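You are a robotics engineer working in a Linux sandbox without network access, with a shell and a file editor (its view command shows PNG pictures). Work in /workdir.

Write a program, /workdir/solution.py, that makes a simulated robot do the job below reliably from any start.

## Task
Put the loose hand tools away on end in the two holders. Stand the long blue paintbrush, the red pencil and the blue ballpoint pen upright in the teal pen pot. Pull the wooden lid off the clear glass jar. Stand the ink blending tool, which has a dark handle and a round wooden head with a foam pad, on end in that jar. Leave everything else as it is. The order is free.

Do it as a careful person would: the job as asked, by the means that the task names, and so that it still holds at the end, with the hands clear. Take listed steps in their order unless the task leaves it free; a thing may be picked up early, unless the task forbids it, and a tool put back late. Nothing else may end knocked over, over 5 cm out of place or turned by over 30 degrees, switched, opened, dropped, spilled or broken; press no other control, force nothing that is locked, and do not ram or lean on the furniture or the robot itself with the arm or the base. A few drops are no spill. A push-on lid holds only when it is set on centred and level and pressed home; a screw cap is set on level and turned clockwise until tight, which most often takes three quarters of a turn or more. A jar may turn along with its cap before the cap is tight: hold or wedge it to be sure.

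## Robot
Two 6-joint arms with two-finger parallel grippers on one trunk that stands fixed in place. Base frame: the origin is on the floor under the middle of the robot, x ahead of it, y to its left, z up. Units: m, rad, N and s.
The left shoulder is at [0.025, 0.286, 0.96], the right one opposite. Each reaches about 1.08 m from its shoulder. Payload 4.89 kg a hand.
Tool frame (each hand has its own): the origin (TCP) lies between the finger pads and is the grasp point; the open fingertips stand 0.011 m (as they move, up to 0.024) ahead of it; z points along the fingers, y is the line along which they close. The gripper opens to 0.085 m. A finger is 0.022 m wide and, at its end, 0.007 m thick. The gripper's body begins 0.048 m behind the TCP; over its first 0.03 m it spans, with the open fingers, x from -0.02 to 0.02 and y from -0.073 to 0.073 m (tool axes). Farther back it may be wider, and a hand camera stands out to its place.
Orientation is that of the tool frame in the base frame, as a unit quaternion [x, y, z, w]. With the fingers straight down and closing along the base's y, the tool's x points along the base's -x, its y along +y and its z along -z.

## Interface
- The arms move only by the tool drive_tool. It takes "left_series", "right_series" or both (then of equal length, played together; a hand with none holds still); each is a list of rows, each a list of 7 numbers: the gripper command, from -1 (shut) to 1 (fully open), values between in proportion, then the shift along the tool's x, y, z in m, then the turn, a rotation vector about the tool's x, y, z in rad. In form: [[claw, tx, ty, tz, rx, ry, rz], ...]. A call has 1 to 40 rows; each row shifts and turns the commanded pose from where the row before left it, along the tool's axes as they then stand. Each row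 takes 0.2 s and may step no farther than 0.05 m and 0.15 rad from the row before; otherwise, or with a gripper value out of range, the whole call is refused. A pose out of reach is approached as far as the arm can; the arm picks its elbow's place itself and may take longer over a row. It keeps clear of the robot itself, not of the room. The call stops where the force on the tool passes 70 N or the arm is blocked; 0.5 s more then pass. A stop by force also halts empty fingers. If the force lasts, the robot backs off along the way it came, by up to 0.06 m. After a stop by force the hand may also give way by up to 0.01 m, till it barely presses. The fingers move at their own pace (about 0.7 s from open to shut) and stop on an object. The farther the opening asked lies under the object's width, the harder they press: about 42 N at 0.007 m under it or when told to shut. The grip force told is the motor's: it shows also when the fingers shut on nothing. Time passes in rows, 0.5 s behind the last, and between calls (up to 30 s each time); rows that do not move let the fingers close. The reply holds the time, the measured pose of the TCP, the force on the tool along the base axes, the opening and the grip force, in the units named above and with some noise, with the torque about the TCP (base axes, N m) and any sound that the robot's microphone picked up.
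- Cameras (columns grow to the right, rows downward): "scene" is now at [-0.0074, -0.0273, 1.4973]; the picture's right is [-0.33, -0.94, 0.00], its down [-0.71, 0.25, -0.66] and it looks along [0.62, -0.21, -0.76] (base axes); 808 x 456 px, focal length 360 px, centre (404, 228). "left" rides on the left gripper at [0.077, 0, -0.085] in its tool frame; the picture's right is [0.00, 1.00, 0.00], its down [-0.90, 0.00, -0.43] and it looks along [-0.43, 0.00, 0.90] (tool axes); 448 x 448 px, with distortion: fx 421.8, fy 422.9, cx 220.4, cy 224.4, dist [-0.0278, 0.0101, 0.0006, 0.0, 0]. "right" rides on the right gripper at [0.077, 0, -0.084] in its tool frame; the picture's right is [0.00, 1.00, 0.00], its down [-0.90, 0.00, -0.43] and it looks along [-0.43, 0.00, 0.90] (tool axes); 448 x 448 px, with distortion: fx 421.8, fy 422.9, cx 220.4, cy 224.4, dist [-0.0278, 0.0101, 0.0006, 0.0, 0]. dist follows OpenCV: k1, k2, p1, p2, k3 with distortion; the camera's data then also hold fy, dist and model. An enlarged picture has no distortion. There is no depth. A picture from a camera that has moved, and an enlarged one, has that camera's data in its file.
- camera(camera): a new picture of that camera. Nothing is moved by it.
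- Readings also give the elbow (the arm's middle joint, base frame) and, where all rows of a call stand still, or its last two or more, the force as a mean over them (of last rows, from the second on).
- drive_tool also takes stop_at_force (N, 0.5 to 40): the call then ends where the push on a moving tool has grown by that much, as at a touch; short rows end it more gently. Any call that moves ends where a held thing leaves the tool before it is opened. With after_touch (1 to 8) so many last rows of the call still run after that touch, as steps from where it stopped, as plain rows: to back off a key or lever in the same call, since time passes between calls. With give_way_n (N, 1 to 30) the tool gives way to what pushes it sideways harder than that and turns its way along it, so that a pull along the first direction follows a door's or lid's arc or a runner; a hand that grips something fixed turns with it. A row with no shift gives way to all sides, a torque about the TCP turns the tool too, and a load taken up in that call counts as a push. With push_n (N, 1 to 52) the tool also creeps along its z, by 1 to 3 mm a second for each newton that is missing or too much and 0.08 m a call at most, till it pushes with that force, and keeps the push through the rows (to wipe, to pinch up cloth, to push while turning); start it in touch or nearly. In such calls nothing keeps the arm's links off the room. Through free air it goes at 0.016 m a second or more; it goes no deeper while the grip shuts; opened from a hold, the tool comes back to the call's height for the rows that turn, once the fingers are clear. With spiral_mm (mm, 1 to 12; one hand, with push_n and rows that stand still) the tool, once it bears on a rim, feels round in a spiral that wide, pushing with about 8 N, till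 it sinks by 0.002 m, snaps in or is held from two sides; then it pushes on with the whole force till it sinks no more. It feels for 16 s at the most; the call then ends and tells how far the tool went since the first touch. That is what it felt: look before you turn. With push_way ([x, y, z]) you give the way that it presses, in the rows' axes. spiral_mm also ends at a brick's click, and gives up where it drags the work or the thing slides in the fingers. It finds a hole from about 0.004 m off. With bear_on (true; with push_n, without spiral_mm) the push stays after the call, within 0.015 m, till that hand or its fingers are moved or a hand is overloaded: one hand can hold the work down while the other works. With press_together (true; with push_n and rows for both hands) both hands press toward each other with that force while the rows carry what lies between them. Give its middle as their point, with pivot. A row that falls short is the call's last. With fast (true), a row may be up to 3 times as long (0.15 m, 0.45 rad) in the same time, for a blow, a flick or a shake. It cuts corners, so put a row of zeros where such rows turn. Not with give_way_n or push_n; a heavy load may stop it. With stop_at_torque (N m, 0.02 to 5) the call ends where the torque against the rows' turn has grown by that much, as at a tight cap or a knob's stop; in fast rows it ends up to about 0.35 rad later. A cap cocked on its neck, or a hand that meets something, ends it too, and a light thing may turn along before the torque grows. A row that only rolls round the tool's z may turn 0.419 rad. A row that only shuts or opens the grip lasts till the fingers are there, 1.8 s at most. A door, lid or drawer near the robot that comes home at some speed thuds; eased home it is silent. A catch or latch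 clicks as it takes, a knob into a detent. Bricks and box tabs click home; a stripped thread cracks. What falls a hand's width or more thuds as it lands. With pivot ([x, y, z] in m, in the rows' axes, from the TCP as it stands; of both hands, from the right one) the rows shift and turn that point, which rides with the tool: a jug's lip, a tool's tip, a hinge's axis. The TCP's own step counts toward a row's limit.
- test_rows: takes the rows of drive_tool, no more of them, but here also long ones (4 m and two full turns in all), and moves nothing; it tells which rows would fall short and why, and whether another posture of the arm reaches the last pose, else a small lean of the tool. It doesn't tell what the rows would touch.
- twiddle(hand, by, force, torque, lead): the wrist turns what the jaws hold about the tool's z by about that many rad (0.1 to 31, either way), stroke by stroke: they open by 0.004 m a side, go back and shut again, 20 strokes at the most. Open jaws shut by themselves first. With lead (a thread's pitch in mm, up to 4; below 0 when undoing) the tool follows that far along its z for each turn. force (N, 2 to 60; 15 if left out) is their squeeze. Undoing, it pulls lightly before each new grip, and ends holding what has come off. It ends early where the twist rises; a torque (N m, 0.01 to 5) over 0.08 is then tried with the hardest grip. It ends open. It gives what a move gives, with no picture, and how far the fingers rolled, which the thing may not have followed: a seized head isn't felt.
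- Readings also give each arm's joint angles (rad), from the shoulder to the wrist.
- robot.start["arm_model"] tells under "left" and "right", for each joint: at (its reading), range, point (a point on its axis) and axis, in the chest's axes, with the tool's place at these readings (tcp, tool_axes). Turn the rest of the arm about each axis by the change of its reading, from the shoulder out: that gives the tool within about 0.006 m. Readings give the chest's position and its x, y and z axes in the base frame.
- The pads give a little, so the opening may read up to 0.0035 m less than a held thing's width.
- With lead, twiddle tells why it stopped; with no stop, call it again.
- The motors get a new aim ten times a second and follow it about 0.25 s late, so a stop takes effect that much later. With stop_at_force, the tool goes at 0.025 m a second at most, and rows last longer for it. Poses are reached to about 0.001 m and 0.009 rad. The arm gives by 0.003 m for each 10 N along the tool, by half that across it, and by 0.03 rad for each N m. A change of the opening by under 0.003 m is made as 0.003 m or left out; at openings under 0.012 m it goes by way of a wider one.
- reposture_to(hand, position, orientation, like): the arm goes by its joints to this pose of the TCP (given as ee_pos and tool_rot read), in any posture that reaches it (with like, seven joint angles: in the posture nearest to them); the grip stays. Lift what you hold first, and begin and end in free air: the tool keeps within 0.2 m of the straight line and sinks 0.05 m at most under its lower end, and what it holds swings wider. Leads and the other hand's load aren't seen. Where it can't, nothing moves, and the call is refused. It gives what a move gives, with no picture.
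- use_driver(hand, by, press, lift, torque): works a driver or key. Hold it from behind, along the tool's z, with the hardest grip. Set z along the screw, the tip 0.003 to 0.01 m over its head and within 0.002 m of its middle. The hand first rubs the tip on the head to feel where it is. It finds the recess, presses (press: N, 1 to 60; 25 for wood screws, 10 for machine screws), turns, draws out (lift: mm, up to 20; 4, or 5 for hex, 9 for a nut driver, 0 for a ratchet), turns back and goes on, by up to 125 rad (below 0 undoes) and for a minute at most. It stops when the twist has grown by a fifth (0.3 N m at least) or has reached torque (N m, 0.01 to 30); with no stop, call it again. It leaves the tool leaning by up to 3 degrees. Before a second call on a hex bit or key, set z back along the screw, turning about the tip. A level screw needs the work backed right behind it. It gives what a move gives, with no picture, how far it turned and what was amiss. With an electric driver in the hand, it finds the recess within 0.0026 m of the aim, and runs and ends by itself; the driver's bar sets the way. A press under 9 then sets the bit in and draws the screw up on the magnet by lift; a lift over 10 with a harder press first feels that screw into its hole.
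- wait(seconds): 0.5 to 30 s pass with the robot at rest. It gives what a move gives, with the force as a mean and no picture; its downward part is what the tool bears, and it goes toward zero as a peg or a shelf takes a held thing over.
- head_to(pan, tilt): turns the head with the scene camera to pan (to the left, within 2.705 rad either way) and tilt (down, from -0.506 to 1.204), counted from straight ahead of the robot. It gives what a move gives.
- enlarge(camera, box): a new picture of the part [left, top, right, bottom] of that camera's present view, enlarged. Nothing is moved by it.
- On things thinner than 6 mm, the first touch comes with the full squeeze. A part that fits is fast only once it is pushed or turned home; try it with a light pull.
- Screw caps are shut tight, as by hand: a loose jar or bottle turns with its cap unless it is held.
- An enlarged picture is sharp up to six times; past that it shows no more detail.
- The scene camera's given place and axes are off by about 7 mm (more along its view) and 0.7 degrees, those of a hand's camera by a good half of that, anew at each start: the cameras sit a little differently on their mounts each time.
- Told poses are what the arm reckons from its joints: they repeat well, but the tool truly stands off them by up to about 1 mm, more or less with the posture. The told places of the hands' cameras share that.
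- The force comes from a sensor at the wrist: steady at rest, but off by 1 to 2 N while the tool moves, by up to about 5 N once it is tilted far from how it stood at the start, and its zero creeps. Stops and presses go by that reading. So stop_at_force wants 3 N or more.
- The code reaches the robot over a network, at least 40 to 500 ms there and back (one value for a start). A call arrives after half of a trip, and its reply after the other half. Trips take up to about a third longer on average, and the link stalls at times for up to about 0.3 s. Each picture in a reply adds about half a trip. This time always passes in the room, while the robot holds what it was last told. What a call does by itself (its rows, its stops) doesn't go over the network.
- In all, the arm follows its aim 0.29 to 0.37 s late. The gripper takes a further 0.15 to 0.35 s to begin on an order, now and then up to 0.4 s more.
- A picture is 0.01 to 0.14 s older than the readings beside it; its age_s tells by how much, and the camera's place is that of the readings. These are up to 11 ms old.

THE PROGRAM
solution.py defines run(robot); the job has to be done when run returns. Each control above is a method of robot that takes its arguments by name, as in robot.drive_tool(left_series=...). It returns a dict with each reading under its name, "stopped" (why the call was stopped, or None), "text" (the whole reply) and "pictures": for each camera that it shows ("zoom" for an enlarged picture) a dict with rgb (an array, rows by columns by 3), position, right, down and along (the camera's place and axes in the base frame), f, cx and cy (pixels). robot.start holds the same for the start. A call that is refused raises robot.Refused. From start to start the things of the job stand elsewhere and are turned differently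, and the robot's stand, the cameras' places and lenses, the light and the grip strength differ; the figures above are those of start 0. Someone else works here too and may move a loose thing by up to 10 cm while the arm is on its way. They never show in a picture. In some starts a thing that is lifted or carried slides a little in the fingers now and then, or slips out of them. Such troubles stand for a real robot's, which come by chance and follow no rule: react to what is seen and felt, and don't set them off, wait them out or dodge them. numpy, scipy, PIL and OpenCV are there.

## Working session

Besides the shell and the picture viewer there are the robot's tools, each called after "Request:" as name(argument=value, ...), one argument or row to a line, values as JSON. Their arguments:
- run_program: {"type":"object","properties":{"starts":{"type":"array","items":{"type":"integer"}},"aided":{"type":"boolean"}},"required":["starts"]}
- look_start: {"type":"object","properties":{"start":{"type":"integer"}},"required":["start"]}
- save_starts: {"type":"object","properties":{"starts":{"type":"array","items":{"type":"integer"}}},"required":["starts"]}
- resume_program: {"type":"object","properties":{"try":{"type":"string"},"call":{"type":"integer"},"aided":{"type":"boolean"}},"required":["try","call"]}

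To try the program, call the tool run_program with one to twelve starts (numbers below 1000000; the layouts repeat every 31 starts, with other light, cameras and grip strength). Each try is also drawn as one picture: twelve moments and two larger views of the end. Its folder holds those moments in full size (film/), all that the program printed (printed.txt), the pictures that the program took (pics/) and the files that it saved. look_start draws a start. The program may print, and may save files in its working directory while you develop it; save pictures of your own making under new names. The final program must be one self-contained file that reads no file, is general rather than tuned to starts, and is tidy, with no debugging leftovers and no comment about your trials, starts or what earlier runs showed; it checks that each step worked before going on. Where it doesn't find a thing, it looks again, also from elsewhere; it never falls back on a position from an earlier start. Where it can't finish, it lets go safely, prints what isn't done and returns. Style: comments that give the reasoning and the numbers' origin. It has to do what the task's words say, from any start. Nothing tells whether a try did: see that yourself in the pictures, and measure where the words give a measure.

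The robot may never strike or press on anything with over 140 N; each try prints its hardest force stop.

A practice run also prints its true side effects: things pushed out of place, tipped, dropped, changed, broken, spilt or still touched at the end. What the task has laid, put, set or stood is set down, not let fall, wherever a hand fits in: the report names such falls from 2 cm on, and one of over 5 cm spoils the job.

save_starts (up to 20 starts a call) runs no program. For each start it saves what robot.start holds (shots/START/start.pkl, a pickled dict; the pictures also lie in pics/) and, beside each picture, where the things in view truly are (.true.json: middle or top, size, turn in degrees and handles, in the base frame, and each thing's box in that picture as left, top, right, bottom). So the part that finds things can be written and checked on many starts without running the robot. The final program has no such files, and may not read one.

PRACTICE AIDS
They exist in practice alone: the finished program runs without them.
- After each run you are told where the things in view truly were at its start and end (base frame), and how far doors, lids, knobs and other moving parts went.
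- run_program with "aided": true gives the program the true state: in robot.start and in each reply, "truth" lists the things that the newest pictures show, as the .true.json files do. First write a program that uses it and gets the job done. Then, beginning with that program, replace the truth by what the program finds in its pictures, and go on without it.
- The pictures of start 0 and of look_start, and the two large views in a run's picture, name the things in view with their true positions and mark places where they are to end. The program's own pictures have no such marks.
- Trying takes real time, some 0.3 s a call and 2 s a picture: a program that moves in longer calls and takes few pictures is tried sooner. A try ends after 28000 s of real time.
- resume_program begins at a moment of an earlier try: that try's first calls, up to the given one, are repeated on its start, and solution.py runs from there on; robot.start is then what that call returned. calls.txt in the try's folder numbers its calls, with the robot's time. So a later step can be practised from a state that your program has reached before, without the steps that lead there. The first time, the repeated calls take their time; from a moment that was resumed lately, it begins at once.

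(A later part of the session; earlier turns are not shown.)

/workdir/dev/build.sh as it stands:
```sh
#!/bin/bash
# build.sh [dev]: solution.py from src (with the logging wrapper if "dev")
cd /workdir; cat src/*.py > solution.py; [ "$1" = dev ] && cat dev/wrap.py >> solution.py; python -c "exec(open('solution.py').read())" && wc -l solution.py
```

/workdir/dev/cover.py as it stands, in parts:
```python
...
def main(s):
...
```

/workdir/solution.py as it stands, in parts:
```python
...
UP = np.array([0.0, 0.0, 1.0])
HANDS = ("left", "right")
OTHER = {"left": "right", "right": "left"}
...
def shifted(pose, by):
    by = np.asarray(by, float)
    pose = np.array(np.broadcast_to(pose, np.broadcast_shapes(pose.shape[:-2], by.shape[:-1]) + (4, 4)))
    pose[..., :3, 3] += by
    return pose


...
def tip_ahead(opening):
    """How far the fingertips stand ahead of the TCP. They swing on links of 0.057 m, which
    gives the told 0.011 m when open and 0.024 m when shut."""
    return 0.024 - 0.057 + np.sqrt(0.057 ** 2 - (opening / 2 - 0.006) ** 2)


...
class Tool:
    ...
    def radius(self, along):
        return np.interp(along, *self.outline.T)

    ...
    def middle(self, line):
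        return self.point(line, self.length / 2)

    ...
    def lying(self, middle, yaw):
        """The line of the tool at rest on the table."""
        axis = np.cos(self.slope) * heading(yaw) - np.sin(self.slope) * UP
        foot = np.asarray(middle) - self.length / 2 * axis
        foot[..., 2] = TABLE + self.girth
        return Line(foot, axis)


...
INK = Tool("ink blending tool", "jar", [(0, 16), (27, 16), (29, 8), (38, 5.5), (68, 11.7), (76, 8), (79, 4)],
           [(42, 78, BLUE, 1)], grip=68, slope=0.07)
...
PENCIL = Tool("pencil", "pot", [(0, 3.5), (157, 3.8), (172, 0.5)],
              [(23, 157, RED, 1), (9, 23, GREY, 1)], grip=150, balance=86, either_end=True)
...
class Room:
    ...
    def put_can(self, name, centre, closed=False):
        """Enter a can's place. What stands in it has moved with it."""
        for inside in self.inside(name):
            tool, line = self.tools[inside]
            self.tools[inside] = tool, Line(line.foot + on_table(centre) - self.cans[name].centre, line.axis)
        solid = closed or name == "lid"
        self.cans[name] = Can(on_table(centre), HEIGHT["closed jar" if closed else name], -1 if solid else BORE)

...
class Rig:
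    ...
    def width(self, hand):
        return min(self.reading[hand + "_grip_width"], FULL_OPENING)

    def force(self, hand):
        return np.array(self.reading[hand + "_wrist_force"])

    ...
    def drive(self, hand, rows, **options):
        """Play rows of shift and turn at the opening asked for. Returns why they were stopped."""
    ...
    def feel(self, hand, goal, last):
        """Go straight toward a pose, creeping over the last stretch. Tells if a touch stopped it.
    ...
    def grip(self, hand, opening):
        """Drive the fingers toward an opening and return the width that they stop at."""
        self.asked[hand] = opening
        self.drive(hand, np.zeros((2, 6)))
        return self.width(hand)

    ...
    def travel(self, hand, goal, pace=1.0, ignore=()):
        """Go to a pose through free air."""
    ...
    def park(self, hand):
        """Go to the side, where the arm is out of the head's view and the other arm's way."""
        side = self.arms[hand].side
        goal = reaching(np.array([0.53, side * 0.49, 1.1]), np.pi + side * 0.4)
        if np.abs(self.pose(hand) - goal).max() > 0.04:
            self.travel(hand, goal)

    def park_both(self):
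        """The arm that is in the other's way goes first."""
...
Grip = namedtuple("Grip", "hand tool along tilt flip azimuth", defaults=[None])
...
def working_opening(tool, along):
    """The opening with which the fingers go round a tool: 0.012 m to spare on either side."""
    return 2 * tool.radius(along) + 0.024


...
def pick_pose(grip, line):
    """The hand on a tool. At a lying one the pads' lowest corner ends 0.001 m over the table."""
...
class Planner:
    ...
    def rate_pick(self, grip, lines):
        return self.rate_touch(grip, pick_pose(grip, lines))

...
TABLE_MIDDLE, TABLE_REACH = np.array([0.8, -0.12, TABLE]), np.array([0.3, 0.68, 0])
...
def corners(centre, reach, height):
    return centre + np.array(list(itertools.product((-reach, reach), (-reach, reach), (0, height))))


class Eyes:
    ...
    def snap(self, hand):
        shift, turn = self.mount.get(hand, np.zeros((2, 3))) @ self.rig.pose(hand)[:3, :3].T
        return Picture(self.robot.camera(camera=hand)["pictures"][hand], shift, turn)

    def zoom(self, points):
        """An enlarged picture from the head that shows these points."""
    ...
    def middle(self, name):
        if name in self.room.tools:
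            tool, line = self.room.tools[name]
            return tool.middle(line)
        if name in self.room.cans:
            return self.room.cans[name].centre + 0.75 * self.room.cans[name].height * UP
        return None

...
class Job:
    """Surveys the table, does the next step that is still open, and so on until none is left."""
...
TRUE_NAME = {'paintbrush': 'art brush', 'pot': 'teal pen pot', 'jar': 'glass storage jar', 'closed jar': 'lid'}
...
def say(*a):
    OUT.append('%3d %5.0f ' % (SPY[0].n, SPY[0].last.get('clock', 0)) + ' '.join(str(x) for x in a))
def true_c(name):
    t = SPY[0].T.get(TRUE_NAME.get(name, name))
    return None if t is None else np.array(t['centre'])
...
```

```bash
cd /workdir; for s in 0 113 114 115 116 117; do echo == $s; sed -n '/head_shift/!p' runs/011_start$s/trace.txt | awk '/PICK/{exit} {print}' | grep -A1 "inspect" | grep -v "pic \|^--" | cut -c11-150 | tr '\n' ';' | sed 's/reach 0.2//g; s/  */ /g'; echo; grep strip runs/011_start$s/trace.txt | cut -c11- | tr '\n' ' '; echo; done; for s in 0 114 115 116 117; do echo == $s; grep -B7 "left the tool; \[" runs/011_start$s/trace.txt | grep "grip\|left the tool\|again\|feel" | cut -c1-130; done
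```

```text
== 0
 can pot [0.7] [ 0.8161 -0.0478] err[ 3.1 -0.8] ; can closed jar [1.0] [ 0.7192 -0.2333] err[ 1.2 -0.3] ; tools ink bl 0.99 err[3.1 1.1] | paintb 0.7 err[ 1.2 -0.9] 2.9s; tools pencil 0.98 err[-1.6 1.3] | paintb 0.74 err[0. 0.6] 1.9s; tools pen 0.97 err[ 1. -2.] 1.4s;
  strip 0.558 0.829   strip 0.594 0.865 
== 113
 can pot [0.79] [ 0.8022 -0.1222] err[ 1.2 -1.2] ; can closed jar [1.0] [ 0.727 -0.4525] err[0. 0.5] ; tools ink bl 0.99 err[2.8 1.3] 1.8s; tools paintb 0.95 err[-0.4 -0.7] | pencil 0.86 err[ 2.3 -0.9] 2.3s; tools pen 0.97 err[ 1.6 -0.8] 1.1s;
  strip 0.580 0.863   strip 0.580 0.861 
== 114
 can pot [0.91] [ 0.8248 -0.061 ] err[-1.2 -0. ] ; can closed jar [0.99] [ 0.8128 -0.1705] err[-1.2 -0.5] ; tools ink bl 0.99 err[4.1 0.1] 1.5s; tools paintb 0.98 err[ 0.1 -1. ] | pencil 0.75 err[ 0.2 -2.4] 1.7s; tools pen 0.98 err[-1.2 0.6] 1.5s;
  strip 0.666 0.943   strip 0.684 0.959 
== 115
 can pot [0.96] [ 0.8641 -0.1516] err[ 1.1 -1.6] ; can closed jar [1.0] [ 0.6898 -0.2059] err[ 0.8 -0.9] ; tools ink bl 0.99 err[3.8 2.1] | paintb 0.99 err[0.1 0.3] 2.4s; tools pencil 0.77 err[ 2.5 -1.4] 0.5s; tools pen 0.99 err[ 1. -2.5] 1.3s;
  strip 0.620 0.891   strip 0.640 0.913 
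== 116
 can pot [0.94] [ 0.773 -0.0866] err[-2. 0.4] ; can closed jar [0.99] [ 0.6816 -0.3253] err[-1.4 0.7] ; tools ink bl 0.99 err[3.7 0.3] | pencil 0.97 err[-0.2 -9. ] | paintb 0.93 err[ 1.3 -0.7] 3.4s; tools ink bl 0.97 err[0.8 0.6] | pencil 0.75 err[ 0.9 -2.1] | paintb 0.6 err[ 1.2 -1.3] 2.9s; tools pen 0.97 err[-1.4 -0.6] 1.5s;
  strip 0.576 0.861   strip 0.574 0.859 
== 117
 can pot [0.67] [ 0.6758 -0.0163] err[3.8 0.7] ; can closed jar [0.96] [ 0.8687 -0.3956] err[0.7 0.4] ; tools ink bl 0.99 err[2.3 1.3] 1.3s; tools pencil 0.95 err[-0.9 -2.3] 1.7s; tools pen 0.95 err[-2.3 -2.3] 1.9s;
  strip 0.618 0.893   strip 0.638 0.915 
== 0
== 114
 89   259   again pencil 0.78 err[0. 0.] moved [0. 0. 0.]
 92   267   feel right True short [-0.6  0.3  4.9] last 10 F [-0.4  0.4  0.7]
 94   270   grip right 0.000 -> 0.0071
 96   275   stop stopped in row 7 (right hand): the held thing left the tool; []
== 115
121   327   again pen 0.95 err[ 3.  -1.1] moved [ 3.  -1.1  0. ]
124   334   feel right True short [0.3 0.3 5.3] last 10 F [ 0.  -0.7  1.3]
126   337   grip right 0.000 -> 0.0100
127   339   stop stopped in row 8 (right hand): the held thing left the tool; []
== 116
141   409   again pencil 0.99 err[-0.2  0. ] moved [-0.2  0.   0. ]
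144   416   feel right True short [-0.  -0.4  4.4] last 10 F [-1.7 -3.1  1.3]
146   420   grip right 0.000 -> 0.0068
147   422   stop stopped in row 7 (right hand): the held thing left the tool; []
== 117
```

```bash
cd /workdir
cat > dev/x7.py <<'EOF'

def experiment(job, spy):
    rig, eyes, room, pl = job.rig, job.eyes, job.room, job.planner
    rig.park_both(); eyes.zoom(corners(TABLE_MIDDLE, 0.6, 0))
    room.edge = true_c('ink blending tool')[0] - 0.16; room.back = room.edge + 0.28
    res = []
    def cycle(main, along, tilt, h0, tag):
        room.put_can('pot', true_c('pot')); room.put_can('jar', true_c('jar'), True)
        t = spy.T[TRUE_NAME.get(main.name, main.name)]
        line = main.lying(np.array(t['centre']), np.radians(t['yaw']) + {'pen': np.pi, 'ink blending tool': np.pi / 2}.get(main.name, 0))
        best = min(((pl.rate_pick(g, line), i, g) for i, g in enumerate(Grip(h, main, along, tilt, f) for h in HANDS for f in (1, -1))))
        if not np.isfinite(best[0]): return res.append(tag + ':-')
        g = best[2]; h = g.hand; pose = pick_pose(g, line); op = working_opening(main, along); w = 2 * main.radius(along)
        rig.park(OTHER[h]); rig.asked[h] = op; rig.travel(h, shifted(pose, 0.03 * UP))
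        rise = (tip_ahead(w) - tip_ahead(op)) * np.cos(tilt) + 0.001
        if main is INK: rig.line(h, pose, 0.1)
        else:
            rig.feel(h, shifted(pose, -(rise + 0.005) * UP), 0.01)
            pose = shifted(pose, (rig.pose(h)[2, 3] + rise - pose[2, 3] + h0 - 0.001) * UP); rig.line(h, pose, 0.1)
        ws = [rig.grip(h, 0)]; f = rig.force(h)[2]
        rig.drive(h, np.zeros((8, 6))); ws.append(rig.width(h))
        up = shifted(pose, 0.045 * UP); far = shifted(up, 0.1 * UP)
        lost = ''
        for k, goal in enumerate((shifted(pose, 0.008 * UP), shifted(pose, 0.02 * UP), up, far, up, far, up)):
            st = rig.line(h, goal, 0.2 if k < 3 else 0.3); ws.append(rig.width(h))
            if st or ws[-1] < 0.002: lost = ' LOST@%d' % k; break
        slid = ''
        if not lost:
            eyes.snap(h); d = true_c(main.name) - main.middle(line) - (rig.pose(h) - pose)[:3, 3]
            slid = ' slid%s' % (d * 1000).round().astype(int)
            rig.line(h, shifted(pose, 0.001 * UP), 0.2)
        rig.grip(h, op); rig.line(h, up, 0.4); eyes.snap(h)
        if lost: rig.park(h); eyes.zoom(corners(TABLE_MIDDLE, 0.6, 0))
        say(tag, (np.array(ws) * 1e4).round().astype(int), 'F%.0f' % f, lost, slid); res.append(tag + lost)
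    for k in range(7): cycle(INK, 0.018, 0.0, 0.001, 'ink')
    for k in range(5):
        cycle(PENCIL, 0.086, 0.0, 0.001, 'mid1'); cycle(PENCIL, 0.15, 0.3, 0.001, 'end1'); cycle(PENCIL, 0.15, 0.3, -0.0003, 'end0')
    print(' '.join(res))
Job.work = lambda job: experiment(job, SPY[0])
EOF
dev/build.sh dev; cat dev/x7.py >> solution.py
```

```text
2064 solution.py
```

Request:
run_program(
  starts=[0,114,115,116],
  aided=true,
)

```text
start 0: the program ran to its end; ended at 745 s after 377 calls; force stops 0; side effects: none; picture: runs/012_start0/film.png
truly, at the start (base frame, m): art brush middle [0.757, 0.169, 0.765], turned 50.0 degrees; teal pen pot middle [0.813, -0.047, 0.809], turned 179.0 degrees; pencil middle [0.659, -0.019, 0.764], turned 116.0 degrees; pen middle [0.683, -0.549, 0.765], turned -156.0 degrees; glass storage jar middle [0.718, -0.233, 0.807], turned -22.0 degrees; ink blending tool middle [0.744, 0.31, 0.775], turned -90.0 degrees; lid middle [0.718, -0.233, 0.857], turned -22.0 degrees
truly, at the end (base frame, m): art brush middle [0.757, 0.169, 0.765], turned 50.0 degrees; teal pen pot middle [0.813, -0.047, 0.809], turned 179.0 degrees; pencil middle [0.647, -0.018, 0.764], turned 119.0 degrees; pen middle [0.683, -0.549, 0.765], turned -156.0 degrees; glass storage jar middle [0.718, -0.233, 0.807], turned -22.0 degrees; ink blending tool middle [0.74, 0.307, 0.775], turned -94.0 degrees; lid middle [0.718, -0.233, 0.857], turned -22.0 degrees
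truly, parts that move: embossing folder lid turns from 0 (shut) to 78 (open) degrees: -0 at the start, -0 to -0 on the way, -0 at the end; press bed slides from 0 (shut) to 165 (open) mm: 0 at the start, 0 to 0 on the way, 0 at the end; bottom page margin turns from -150 (shut) to 150 (open) degrees: 0 at the start, 0 to 0 on the way, 0 at the end; lower page margin turns from -150 (shut) to 150 (open) degrees: -0 at the start, -0 to -0 on the way, -0 at the end
ink ink ink ink ink ink ink mid1 LOST@3 end1 end0 mid1 LOST@5 end1 end0 mid1 LOST@3 end1 end0 mid1 LOST@6 end1 end0 mid1 end1 end0 LOST@3
calls 377 pics 46 real 934 cpu 6

start 114: the program ran to its end; ended at 752 s after 370 calls; force stops 0; side effects: none; picture: runs/012_start114/film.png
truly, at the start (base frame, m): art brush middle [0.878, 0.114, 0.765], turned -89.0 degrees; teal pen pot middle [0.826, -0.061, 0.809], turned -173.0 degrees; pencil middle [0.784, 0.093, 0.764], turned -124.0 degrees; pen middle [0.865, -0.385, 0.765], turned 22.0 degrees; glass storage jar middle [0.814, -0.17, 0.807], turned -112.0 degrees; ink blending tool middle [0.844, 0.31, 0.775], turned -90.0 degrees
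truly, at the end (base frame, m): art brush middle [0.878, 0.114, 0.765], turned -89.0 degrees; teal pen pot middle [0.826, -0.061, 0.809], turned -173.0 degrees; pencil middle [0.777, 0.093, 0.764], turned -124.0 degrees; pen middle [0.865, -0.385, 0.765], turned 22.0 degrees; glass storage jar middle [0.814, -0.17, 0.807], turned -112.0 degrees; ink blending tool middle [0.845, 0.317, 0.775], turned -95.0 degrees; lid middle [0.814, -0.17, 0.857], turned -112.0 degrees; bottom page margin middle [1.041, -0.121, 0.762], turned to 0.0 degrees (shut -150.0, open 150.0); blue banner die-cut middle [1.094, 0.104, 0.762], turned -90.0 degrees; beige camera print card middle [1.1, 0.056, 0.762], turned -90.0 degrees; yellow ticket die-cut middle [1.107, 0.14, 0.763], turned -90.0 degrees; lower page margin middle [1.086, -0.121, 0.762], turned to -0.0 degrees (shut -150.0, open 150.0); dark brown paper strip middle [1.124, -0.025, 0.763], its own corners [[1.254, 0.054, 0.762], [0.991, -0.099, 0.762], [0.994, -0.104, 0.762], [1.257, 0.05, 0.762]], 100% lying open; yellow tab die-cut middle [1.133, 0.085, 0.763], turned -90.0 degrees; blue and white label middle [1.182, 0.087, 0.762], turned -90.0 degrees
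truly, parts that move: embossing folder lid turns from 0 (shut) to 78 (open) degrees: -0 at the start, -0 to -0 on the way, -0 at the end; press bed slides from 0 (shut) to 165 (open) mm: 0 at the start, 0 to 0 on the way, 0 at the end; bottom page margin turns from -150 (shut) to 150 (open) degrees: 0 at the start, 0 to 0 on the way, 0 at the end; lower page margin turns from -150 (shut) to 150 (open) degrees: -0 at the start, -0 to -0 on the way, -0 at the end
ink ink ink ink ink ink ink mid1 LOST@1 end1 LOST@4 end0 mid1 end1 end0 mid1 end1 LOST@2 end0 LOST@5 mid1 end1 end0 mid1 LOST@5 end1 LOST@2 end0
calls 370 pics 46 real 908 cpu 7

start 115: the program ran to its end; ended at 384 s after 201 calls; force stops 0; side effects: none; picture: runs/012_start115/film.png
truly, at the start (base frame, m): art brush middle [0.838, 0.201, 0.765], turned -7.0 degrees; teal pen pot middle [0.863, -0.15, 0.809], turned -146.0 degrees; pencil middle [0.673, -0.059, 0.764], turned -50.0 degrees; pen middle [0.668, -0.485, 0.765], turned -113.0 degrees; glass storage jar middle [0.689, -0.205, 0.807], turned -22.0 degrees; ink blending tool middle [0.794, 0.26, 0.775], turned -90.0 degrees; lid middle [0.689, -0.205, 0.857], turned -22.0 degrees
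truly, at the end (base frame, m): art brush middle [0.838, 0.201, 0.765], turned -7.0 degrees; teal pen pot middle [0.863, -0.15, 0.809], turned -146.0 degrees; pencil middle [0.748, -0.081, 0.764], turned -48.0 degrees; pen middle [0.668, -0.485, 0.765], turned -113.0 degrees; glass storage jar middle [0.689, -0.205, 0.807], turned -22.0 degrees; ink blending tool middle [0.794, 0.261, 0.775], turned -92.0 degrees; lid middle [0.689, -0.205, 0.857], turned -22.0 degrees; bottom page margin middle [0.99, -0.172, 0.762], turned to 0.0 degrees (shut -150.0, open 150.0); lower page margin middle [1.036, -0.171, 0.762], turned to -0.0 degrees (shut -150.0, open 150.0); beige camera print card middle [1.05, 0.006, 0.762], turned -90.0 degrees; blue banner die-cut middle [1.044, 0.054, 0.762], turned -90.0 degrees; dark brown paper strip middle [1.074, -0.075, 0.763], its own corners [[1.204, 0.004, 0.762], [0.941, -0.149, 0.762], [0.944, -0.154, 0.762], [1.207, -0.001, 0.762]], 100% lying open; yellow ticket die-cut middle [1.057, 0.09, 0.763], turned -90.0 degrees; yellow tab die-cut middle [1.083, 0.035, 0.763], turned -90.0 degrees; blue and white label middle [1.132, 0.037, 0.762], turned -90.0 degrees; scrapbook page middle [1.142, -0.17, 0.762], turned -90.0 degrees
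truly, parts that move: embossing folder lid turns from 0 (shut) to 78 (open) degrees: -0 at the start, -0 to -0 on the way, -0 at the end; press bed slides from 0 (shut) to 165 (open) mm: 0 at the start, 0 to 0 on the way, 0 at the end; bottom page margin turns from -150 (shut) to 150 (open) degrees: 0 at the start, 0 to 0 on the way, 0 at the end; lower page margin turns from -150 (shut) to 150 (open) degrees: -0 at the start, -0 to -0 on the way, -0 at the end
ink ink ink ink ink ink ink mid1 LOST@0 end1:- end0:- mid1 end1:- end0:- mid1 end1:- end0:- mid1 end1:- end0:- mid1 end1:- end0:-
calls 201 pics 26 real 449 cpu 3

start 116: the program ran to its end; ended at 750 s after 373 calls; force stops 0; side effects: none; picture: runs/012_start116/film.png
truly, at the start (base frame, m): art brush middle [0.81, 0.2, 0.765], turned 0.0 degrees; teal pen pot middle [0.775, -0.087, 0.809], turned 17.0 degrees; pencil middle [0.65, 0.302, 0.764], turned -96.0 degrees; pen middle [0.634, -0.496, 0.765], turned -155.0 degrees; glass storage jar middle [0.683, -0.326, 0.807], turned 107.0 degrees; ink blending tool middle [0.744, 0.26, 0.775], turned -90.0 degrees; lid middle [0.683, -0.326, 0.857], turned 107.0 degrees; yellow letter n sticker middle [0.945, -0.427, 0.763], turned -176.0 degrees; black rubber mallet middle [0.935, -0.541, 0.775], turned -90.0 degrees
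truly, at the end (base frame, m): art brush middle [0.81, 0.2, 0.765], turned 0.0 degrees; teal pen pot middle [0.775, -0.087, 0.809], turned 17.0 degrees; pencil middle [0.675, 0.213, 0.764], turned -92.0 degrees; pen middle [0.634, -0.496, 0.765], turned -155.0 degrees; glass storage jar middle [0.683, -0.326, 0.807], turned 107.0 degrees; ink blending tool middle [0.744, 0.261, 0.775], turned -97.0 degrees; lid middle [0.683, -0.326, 0.857], turned 107.0 degrees; blue banner die-cut middle [0.994, 0.054, 0.762], turned -90.0 degrees; yellow ticket die-cut middle [1.007, 0.09, 0.763], turned -90.0 degrees; beige camera print card middle [1.0, 0.006, 0.762], turned -90.0 degrees; yellow tab die-cut middle [1.033, 0.035, 0.763], turned -90.0 degrees; dark brown paper strip middle [1.024, -0.075, 0.763], its own corners [[1.154, 0.004, 0.762], [0.891, -0.149, 0.762], [0.894, -0.154, 0.762], [1.157, -0.001, 0.762]], 100% lying open; bottom page margin middle [0.94, -0.172, 0.762], turned to 0.0 degrees (shut -150.0, open 150.0); cream note paper middle [0.905, 0.5, 0.76], its own corners [[0.851, 0.57, 0.76], [0.851, 0.43, 0.76], [0.959, 0.43, 0.76], [0.959, 0.57, 0.76]], 100% lying open; blue and white label middle [1.082, 0.037, 0.762], turned -90.0 degrees; blue file tab die-cut middle [1.092, 0.081, 0.762], turned -90.0 degrees
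truly, parts that move: embossing folder lid turns from 0 (shut) to 78 (open) degrees: -0 at the start, -0 to -0 on the way, -0 at the end; press bed slides from 0 (shut) to 165 (open) mm: 0 at the start, 0 to 0 on the way, 0 at the end; bottom page margin turns from -150 (shut) to 150 (open) degrees: 0 at the start, 0 to 0 on the way, 0 at the end
ink ink ink ink ink ink ink mid1 LOST@5 end1 LOST@6 end0 LOST@0 mid1 end1 end0 mid1 end1 end0 LOST@2 mid1 LOST@3 end1 end0 mid1 LOST@6 end1 end0
calls 373 pics 46 real 919 cpu 6
```

```bash
cd /workdir; for s in 0 114 115 116; do echo == $s; grep " ink \| mid1\| end[01]" runs/012_start$s/trace.txt | cut -c5-120; done
```

```text
== 0
   38 ink [312 312 312 312 312 312 312 312 312] F0   slid[0 0 0]
   69 ink [312 312 312 312 312 312 312 312 312] F0   slid[-1  0  2]
  100 ink [312 312 312 312 312 312 312 312 312] F0   slid[ 0  0 -1]
  130 ink [312 312 312 312 312 312 312 312 312] F0   slid[ 0  0 -1]
  161 ink [312 312 312 312 312 312 312 312 312] F0   slid[-1  0  1]
  191 ink [312 312 312 312 312 312 312 312 312] F0   slid[ 1 -1  2]
  221 ink [312 312 312 312 312 312 312 312 312] F1   slid[0 0 2]
  252 mid1 [69 69 69 69 69  0] F1  LOST@3 
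  288 end1 [69 69 69 69 69 69 69 69 69] F-0   slid[-1 -1  0]
  322 end0 [69 69 69 69 69 69 69 69 69] F2   slid[0 0 1]
  356 mid1 [69 69 69 63 63 63 63  0] F0  LOST@5 
  393 end1 [75 75 75 75 75 75 75 75 69] F-0   slid[ 1  1 -1]
  427 end0 [75 69 69 69 69 69 69 69 69] F3   slid[ 0  1 -1]
  460 mid1 [69 69 69 69 69  0] F0  LOST@3 
  497 end1 [69 69 69 69 69 69 69 69 69] F-0   slid[ 0 -1  1]
  530 end0 [75 69 69 69 69 69 69 69 69] F-0   slid[ 2  1 -1]
  570 mid1 [69 69 69 69 69 69 69 69  0] F0  LOST@6 
  607 end1 [63 63 63 63 63 63 63 63 63] F0   slid[-1  0 -1]
  641 end0 [75 75 75 75 75 75 69 69 69] F2   slid[ 0  1 -2]
  680 mid1 [69 69 69 69 69 69 69 69 69] F-0   slid[ 0 -1  0]
  718 end1 [69 69 69 69 69 69 69 69 69] F1   slid[1 1 0]
  745 end0 [75 75 69 69 69  0] F2  LOST@3 
== 114
   40 ink [313 313 313 313 313 313 313 313 313] F0   slid[0 0 0]
   72 ink [313 313 313 313 313 313 313 313 313] F1   slid[0 1 1]
  104 ink [313 313 313 313 313 313 313 313 313] F0   slid[ 1  0 -1]
  135 ink [313 313 313 313 313 313 313 313 313] F0   slid[1 0 1]
  166 ink [313 313 313 313 313 313 313 313 313] F0   slid[ 0  0 -1]
  197 ink [316 316 316 316 316 316 316 316 316] F0   slid[0 0 2]
  228 ink [313 313 313 313 313 313 313 313 313] F0   slid[ 0  0 -1]
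  256 mid1 [75 75 75  0] F-0  LOST@1 
  290 end1 [65 65 65 65 65 65  0] F-0  LOST@4 
  328 end0 [68 68 68 68 65 65 65 65 65] F2   slid[0 0 0]
  364 mid1 [68 68 68 68 68 68 68 68 68] F0   slid[0 1 0]
  400 end1 [68 68 68 68 68 68 68 68 65] F-0   slid[0 0 0]
  435 end0 [68 65 65 65 65 65 65 65 65] F1   slid[-1  0  0]
  472 mid1 [68 68 68 68 68 68 68 68 68] F-0   slid[1 1 0]
  498 end1 [68 68 68 68  0] F-0  LOST@2 
  538 end0 [68 68 68 68 68 68 68  0] F1  LOST@5 
  576 mid1 [68 68 68 68 68 65 65 65 65] F-0   slid[ 0  0 -1]
  611 end1 [68 68 68 68 68 65 65 65 65] F-1   slid[1 0 1]
  646 end0 [75 75 75 75 75 75 75 68 68] F2   slid[-1  1 -1]
  682 mid1 [68 68 68 68 65 65 65  0] F-1  LOST@5 
  712 end1 [68 68 68 68  0] F1  LOST@2 
  751 end0 [68 68 68 65 65 65 65 65 65] F0   slid[0 0 0]
== 115
   38 ink [312 312 312 312 312 312 312 312 312] F0   slid[ 1  0 -2]
   69 ink [312 312 312 312 312 312 312 312 312] F0   slid[ 0 -1 -1]
  100 ink [312 312 312 312 312 312 312 312 312] F0   slid[0 0 1]
  131 ink [312 312 312 312 312 312 312 312 312] F0   slid[ 0 -1  0]
  161 ink [315 315 315 315 315 315 315 315 315] F0   slid[1 0 2]
  191 ink [315 315 315 315 315 315 315 315 312] F0   slid[ 0 -1  2]
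  221 ink [315 315 315 315 315 315 315 312 312] F0   slid[1 0 0]
  244 mid1 [0 0 0] F0  LOST@0 
  281 mid1 [67 67 67 67 67 67 67 67 67] F2   slid[ 0 -1 -1]
  316 mid1 [67 67 67 67 67 67 67 67 67] F-0   slid[-1  0  0]
  350 mid1 [67 67 67 67 67 67 67 67 67] F-0   slid[-1  0  0]
  384 mid1 [65 65 65 65 65 65 65 65 65] F-0   slid[ 0 -1  0]
== 116
   40 ink [312 312 312 312 312 312 312 312 312] F0   slid[1 0 1]
   71 ink [312 312 312 312 312 312 312 312 312] F0   slid[ 0  1 -1]
  103 ink [312 312 312 312 312 312 312 312 312] F1   slid[0 1 1]
  134 ink [312 312 312 312 312 312 312 312 312] F0   slid[0 0 1]
  165 ink [312 312 312 312 312 312 312 312 312] F0   slid[ 0  0 -2]
  197 ink [312 312 312 312 312 312 312 312 312] F0   slid[ 0  0 -1]
  228 ink [312 312 312 312 312 312 312 312 312] F0   slid[0 1 1]
  265 mid1 [68 68 68 68 68 68 68  0] F1  LOST@5 
  304 end1 [68 68 68 68 68 68 68 68  0] F1  LOST@6 
  330 end0 [0 0 0] F2  LOST@0 
  368 mid1 [68 68 68 68 68 68 68 68 68] F2   slid[ 0  0 -1]
  403 end1 [68 68 68 68 68 65 65 65 65] F1   slid[-1  0  0]
  438 end0 [65 65 65 65 65 65 65 65 65] F3   slid[ 0  0 -3]
  474 mid1 [68 68 68 68 68 68 68 68 68] F2   slid[-1 -1 -1]
  509 end1 [68 68 68 68 68 68 68 68 68] F1   slid[-1  1  0]
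  535 end0 [68 68 68 68  0] F3  LOST@2 
  566 mid1 [68 68 68 68 68  0] F1  LOST@3 
  604 end1 [68 68 68 68 68 68 68 68 68] F1   slid[-1  0  1]
  640 end0 [68 68 68 68 68 68 68 65 65] F2   slid[0 0 0]
  676 mid1 [65 65 65 65 65 65 65 65  0] F1  LOST@6 
  715 end1 [65 65 65 65 65 65 65 65 65] F1   slid[0 1 1]
  750 end0 [75 75 75 75 75 75 75 68 68] F4   slid[-1  1 -1]
```

```bash
cd /workdir && wc -l src/*.py && cat dev/build.sh
```

```text
    19 src/00_head.py
   100 src/10_geometry.py
   128 src/20_arm.py
   111 src/25_things.py
   275 src/30_motion.py
   386 src/40_vision.py
   349 src/50_plan.py
   292 src/60_eyes.py
   313 src/70_job.py
  1973 total
#!/bin/bash
# build.sh [dev]: solution.py from src (with the logging wrapper if "dev")
cd /workdir; cat src/*.py > solution.py; [ "$1" = dev ] && cat dev/wrap.py >> solution.py; python -c "exec(open('solution.py').read())" && wc -l solution.py
```

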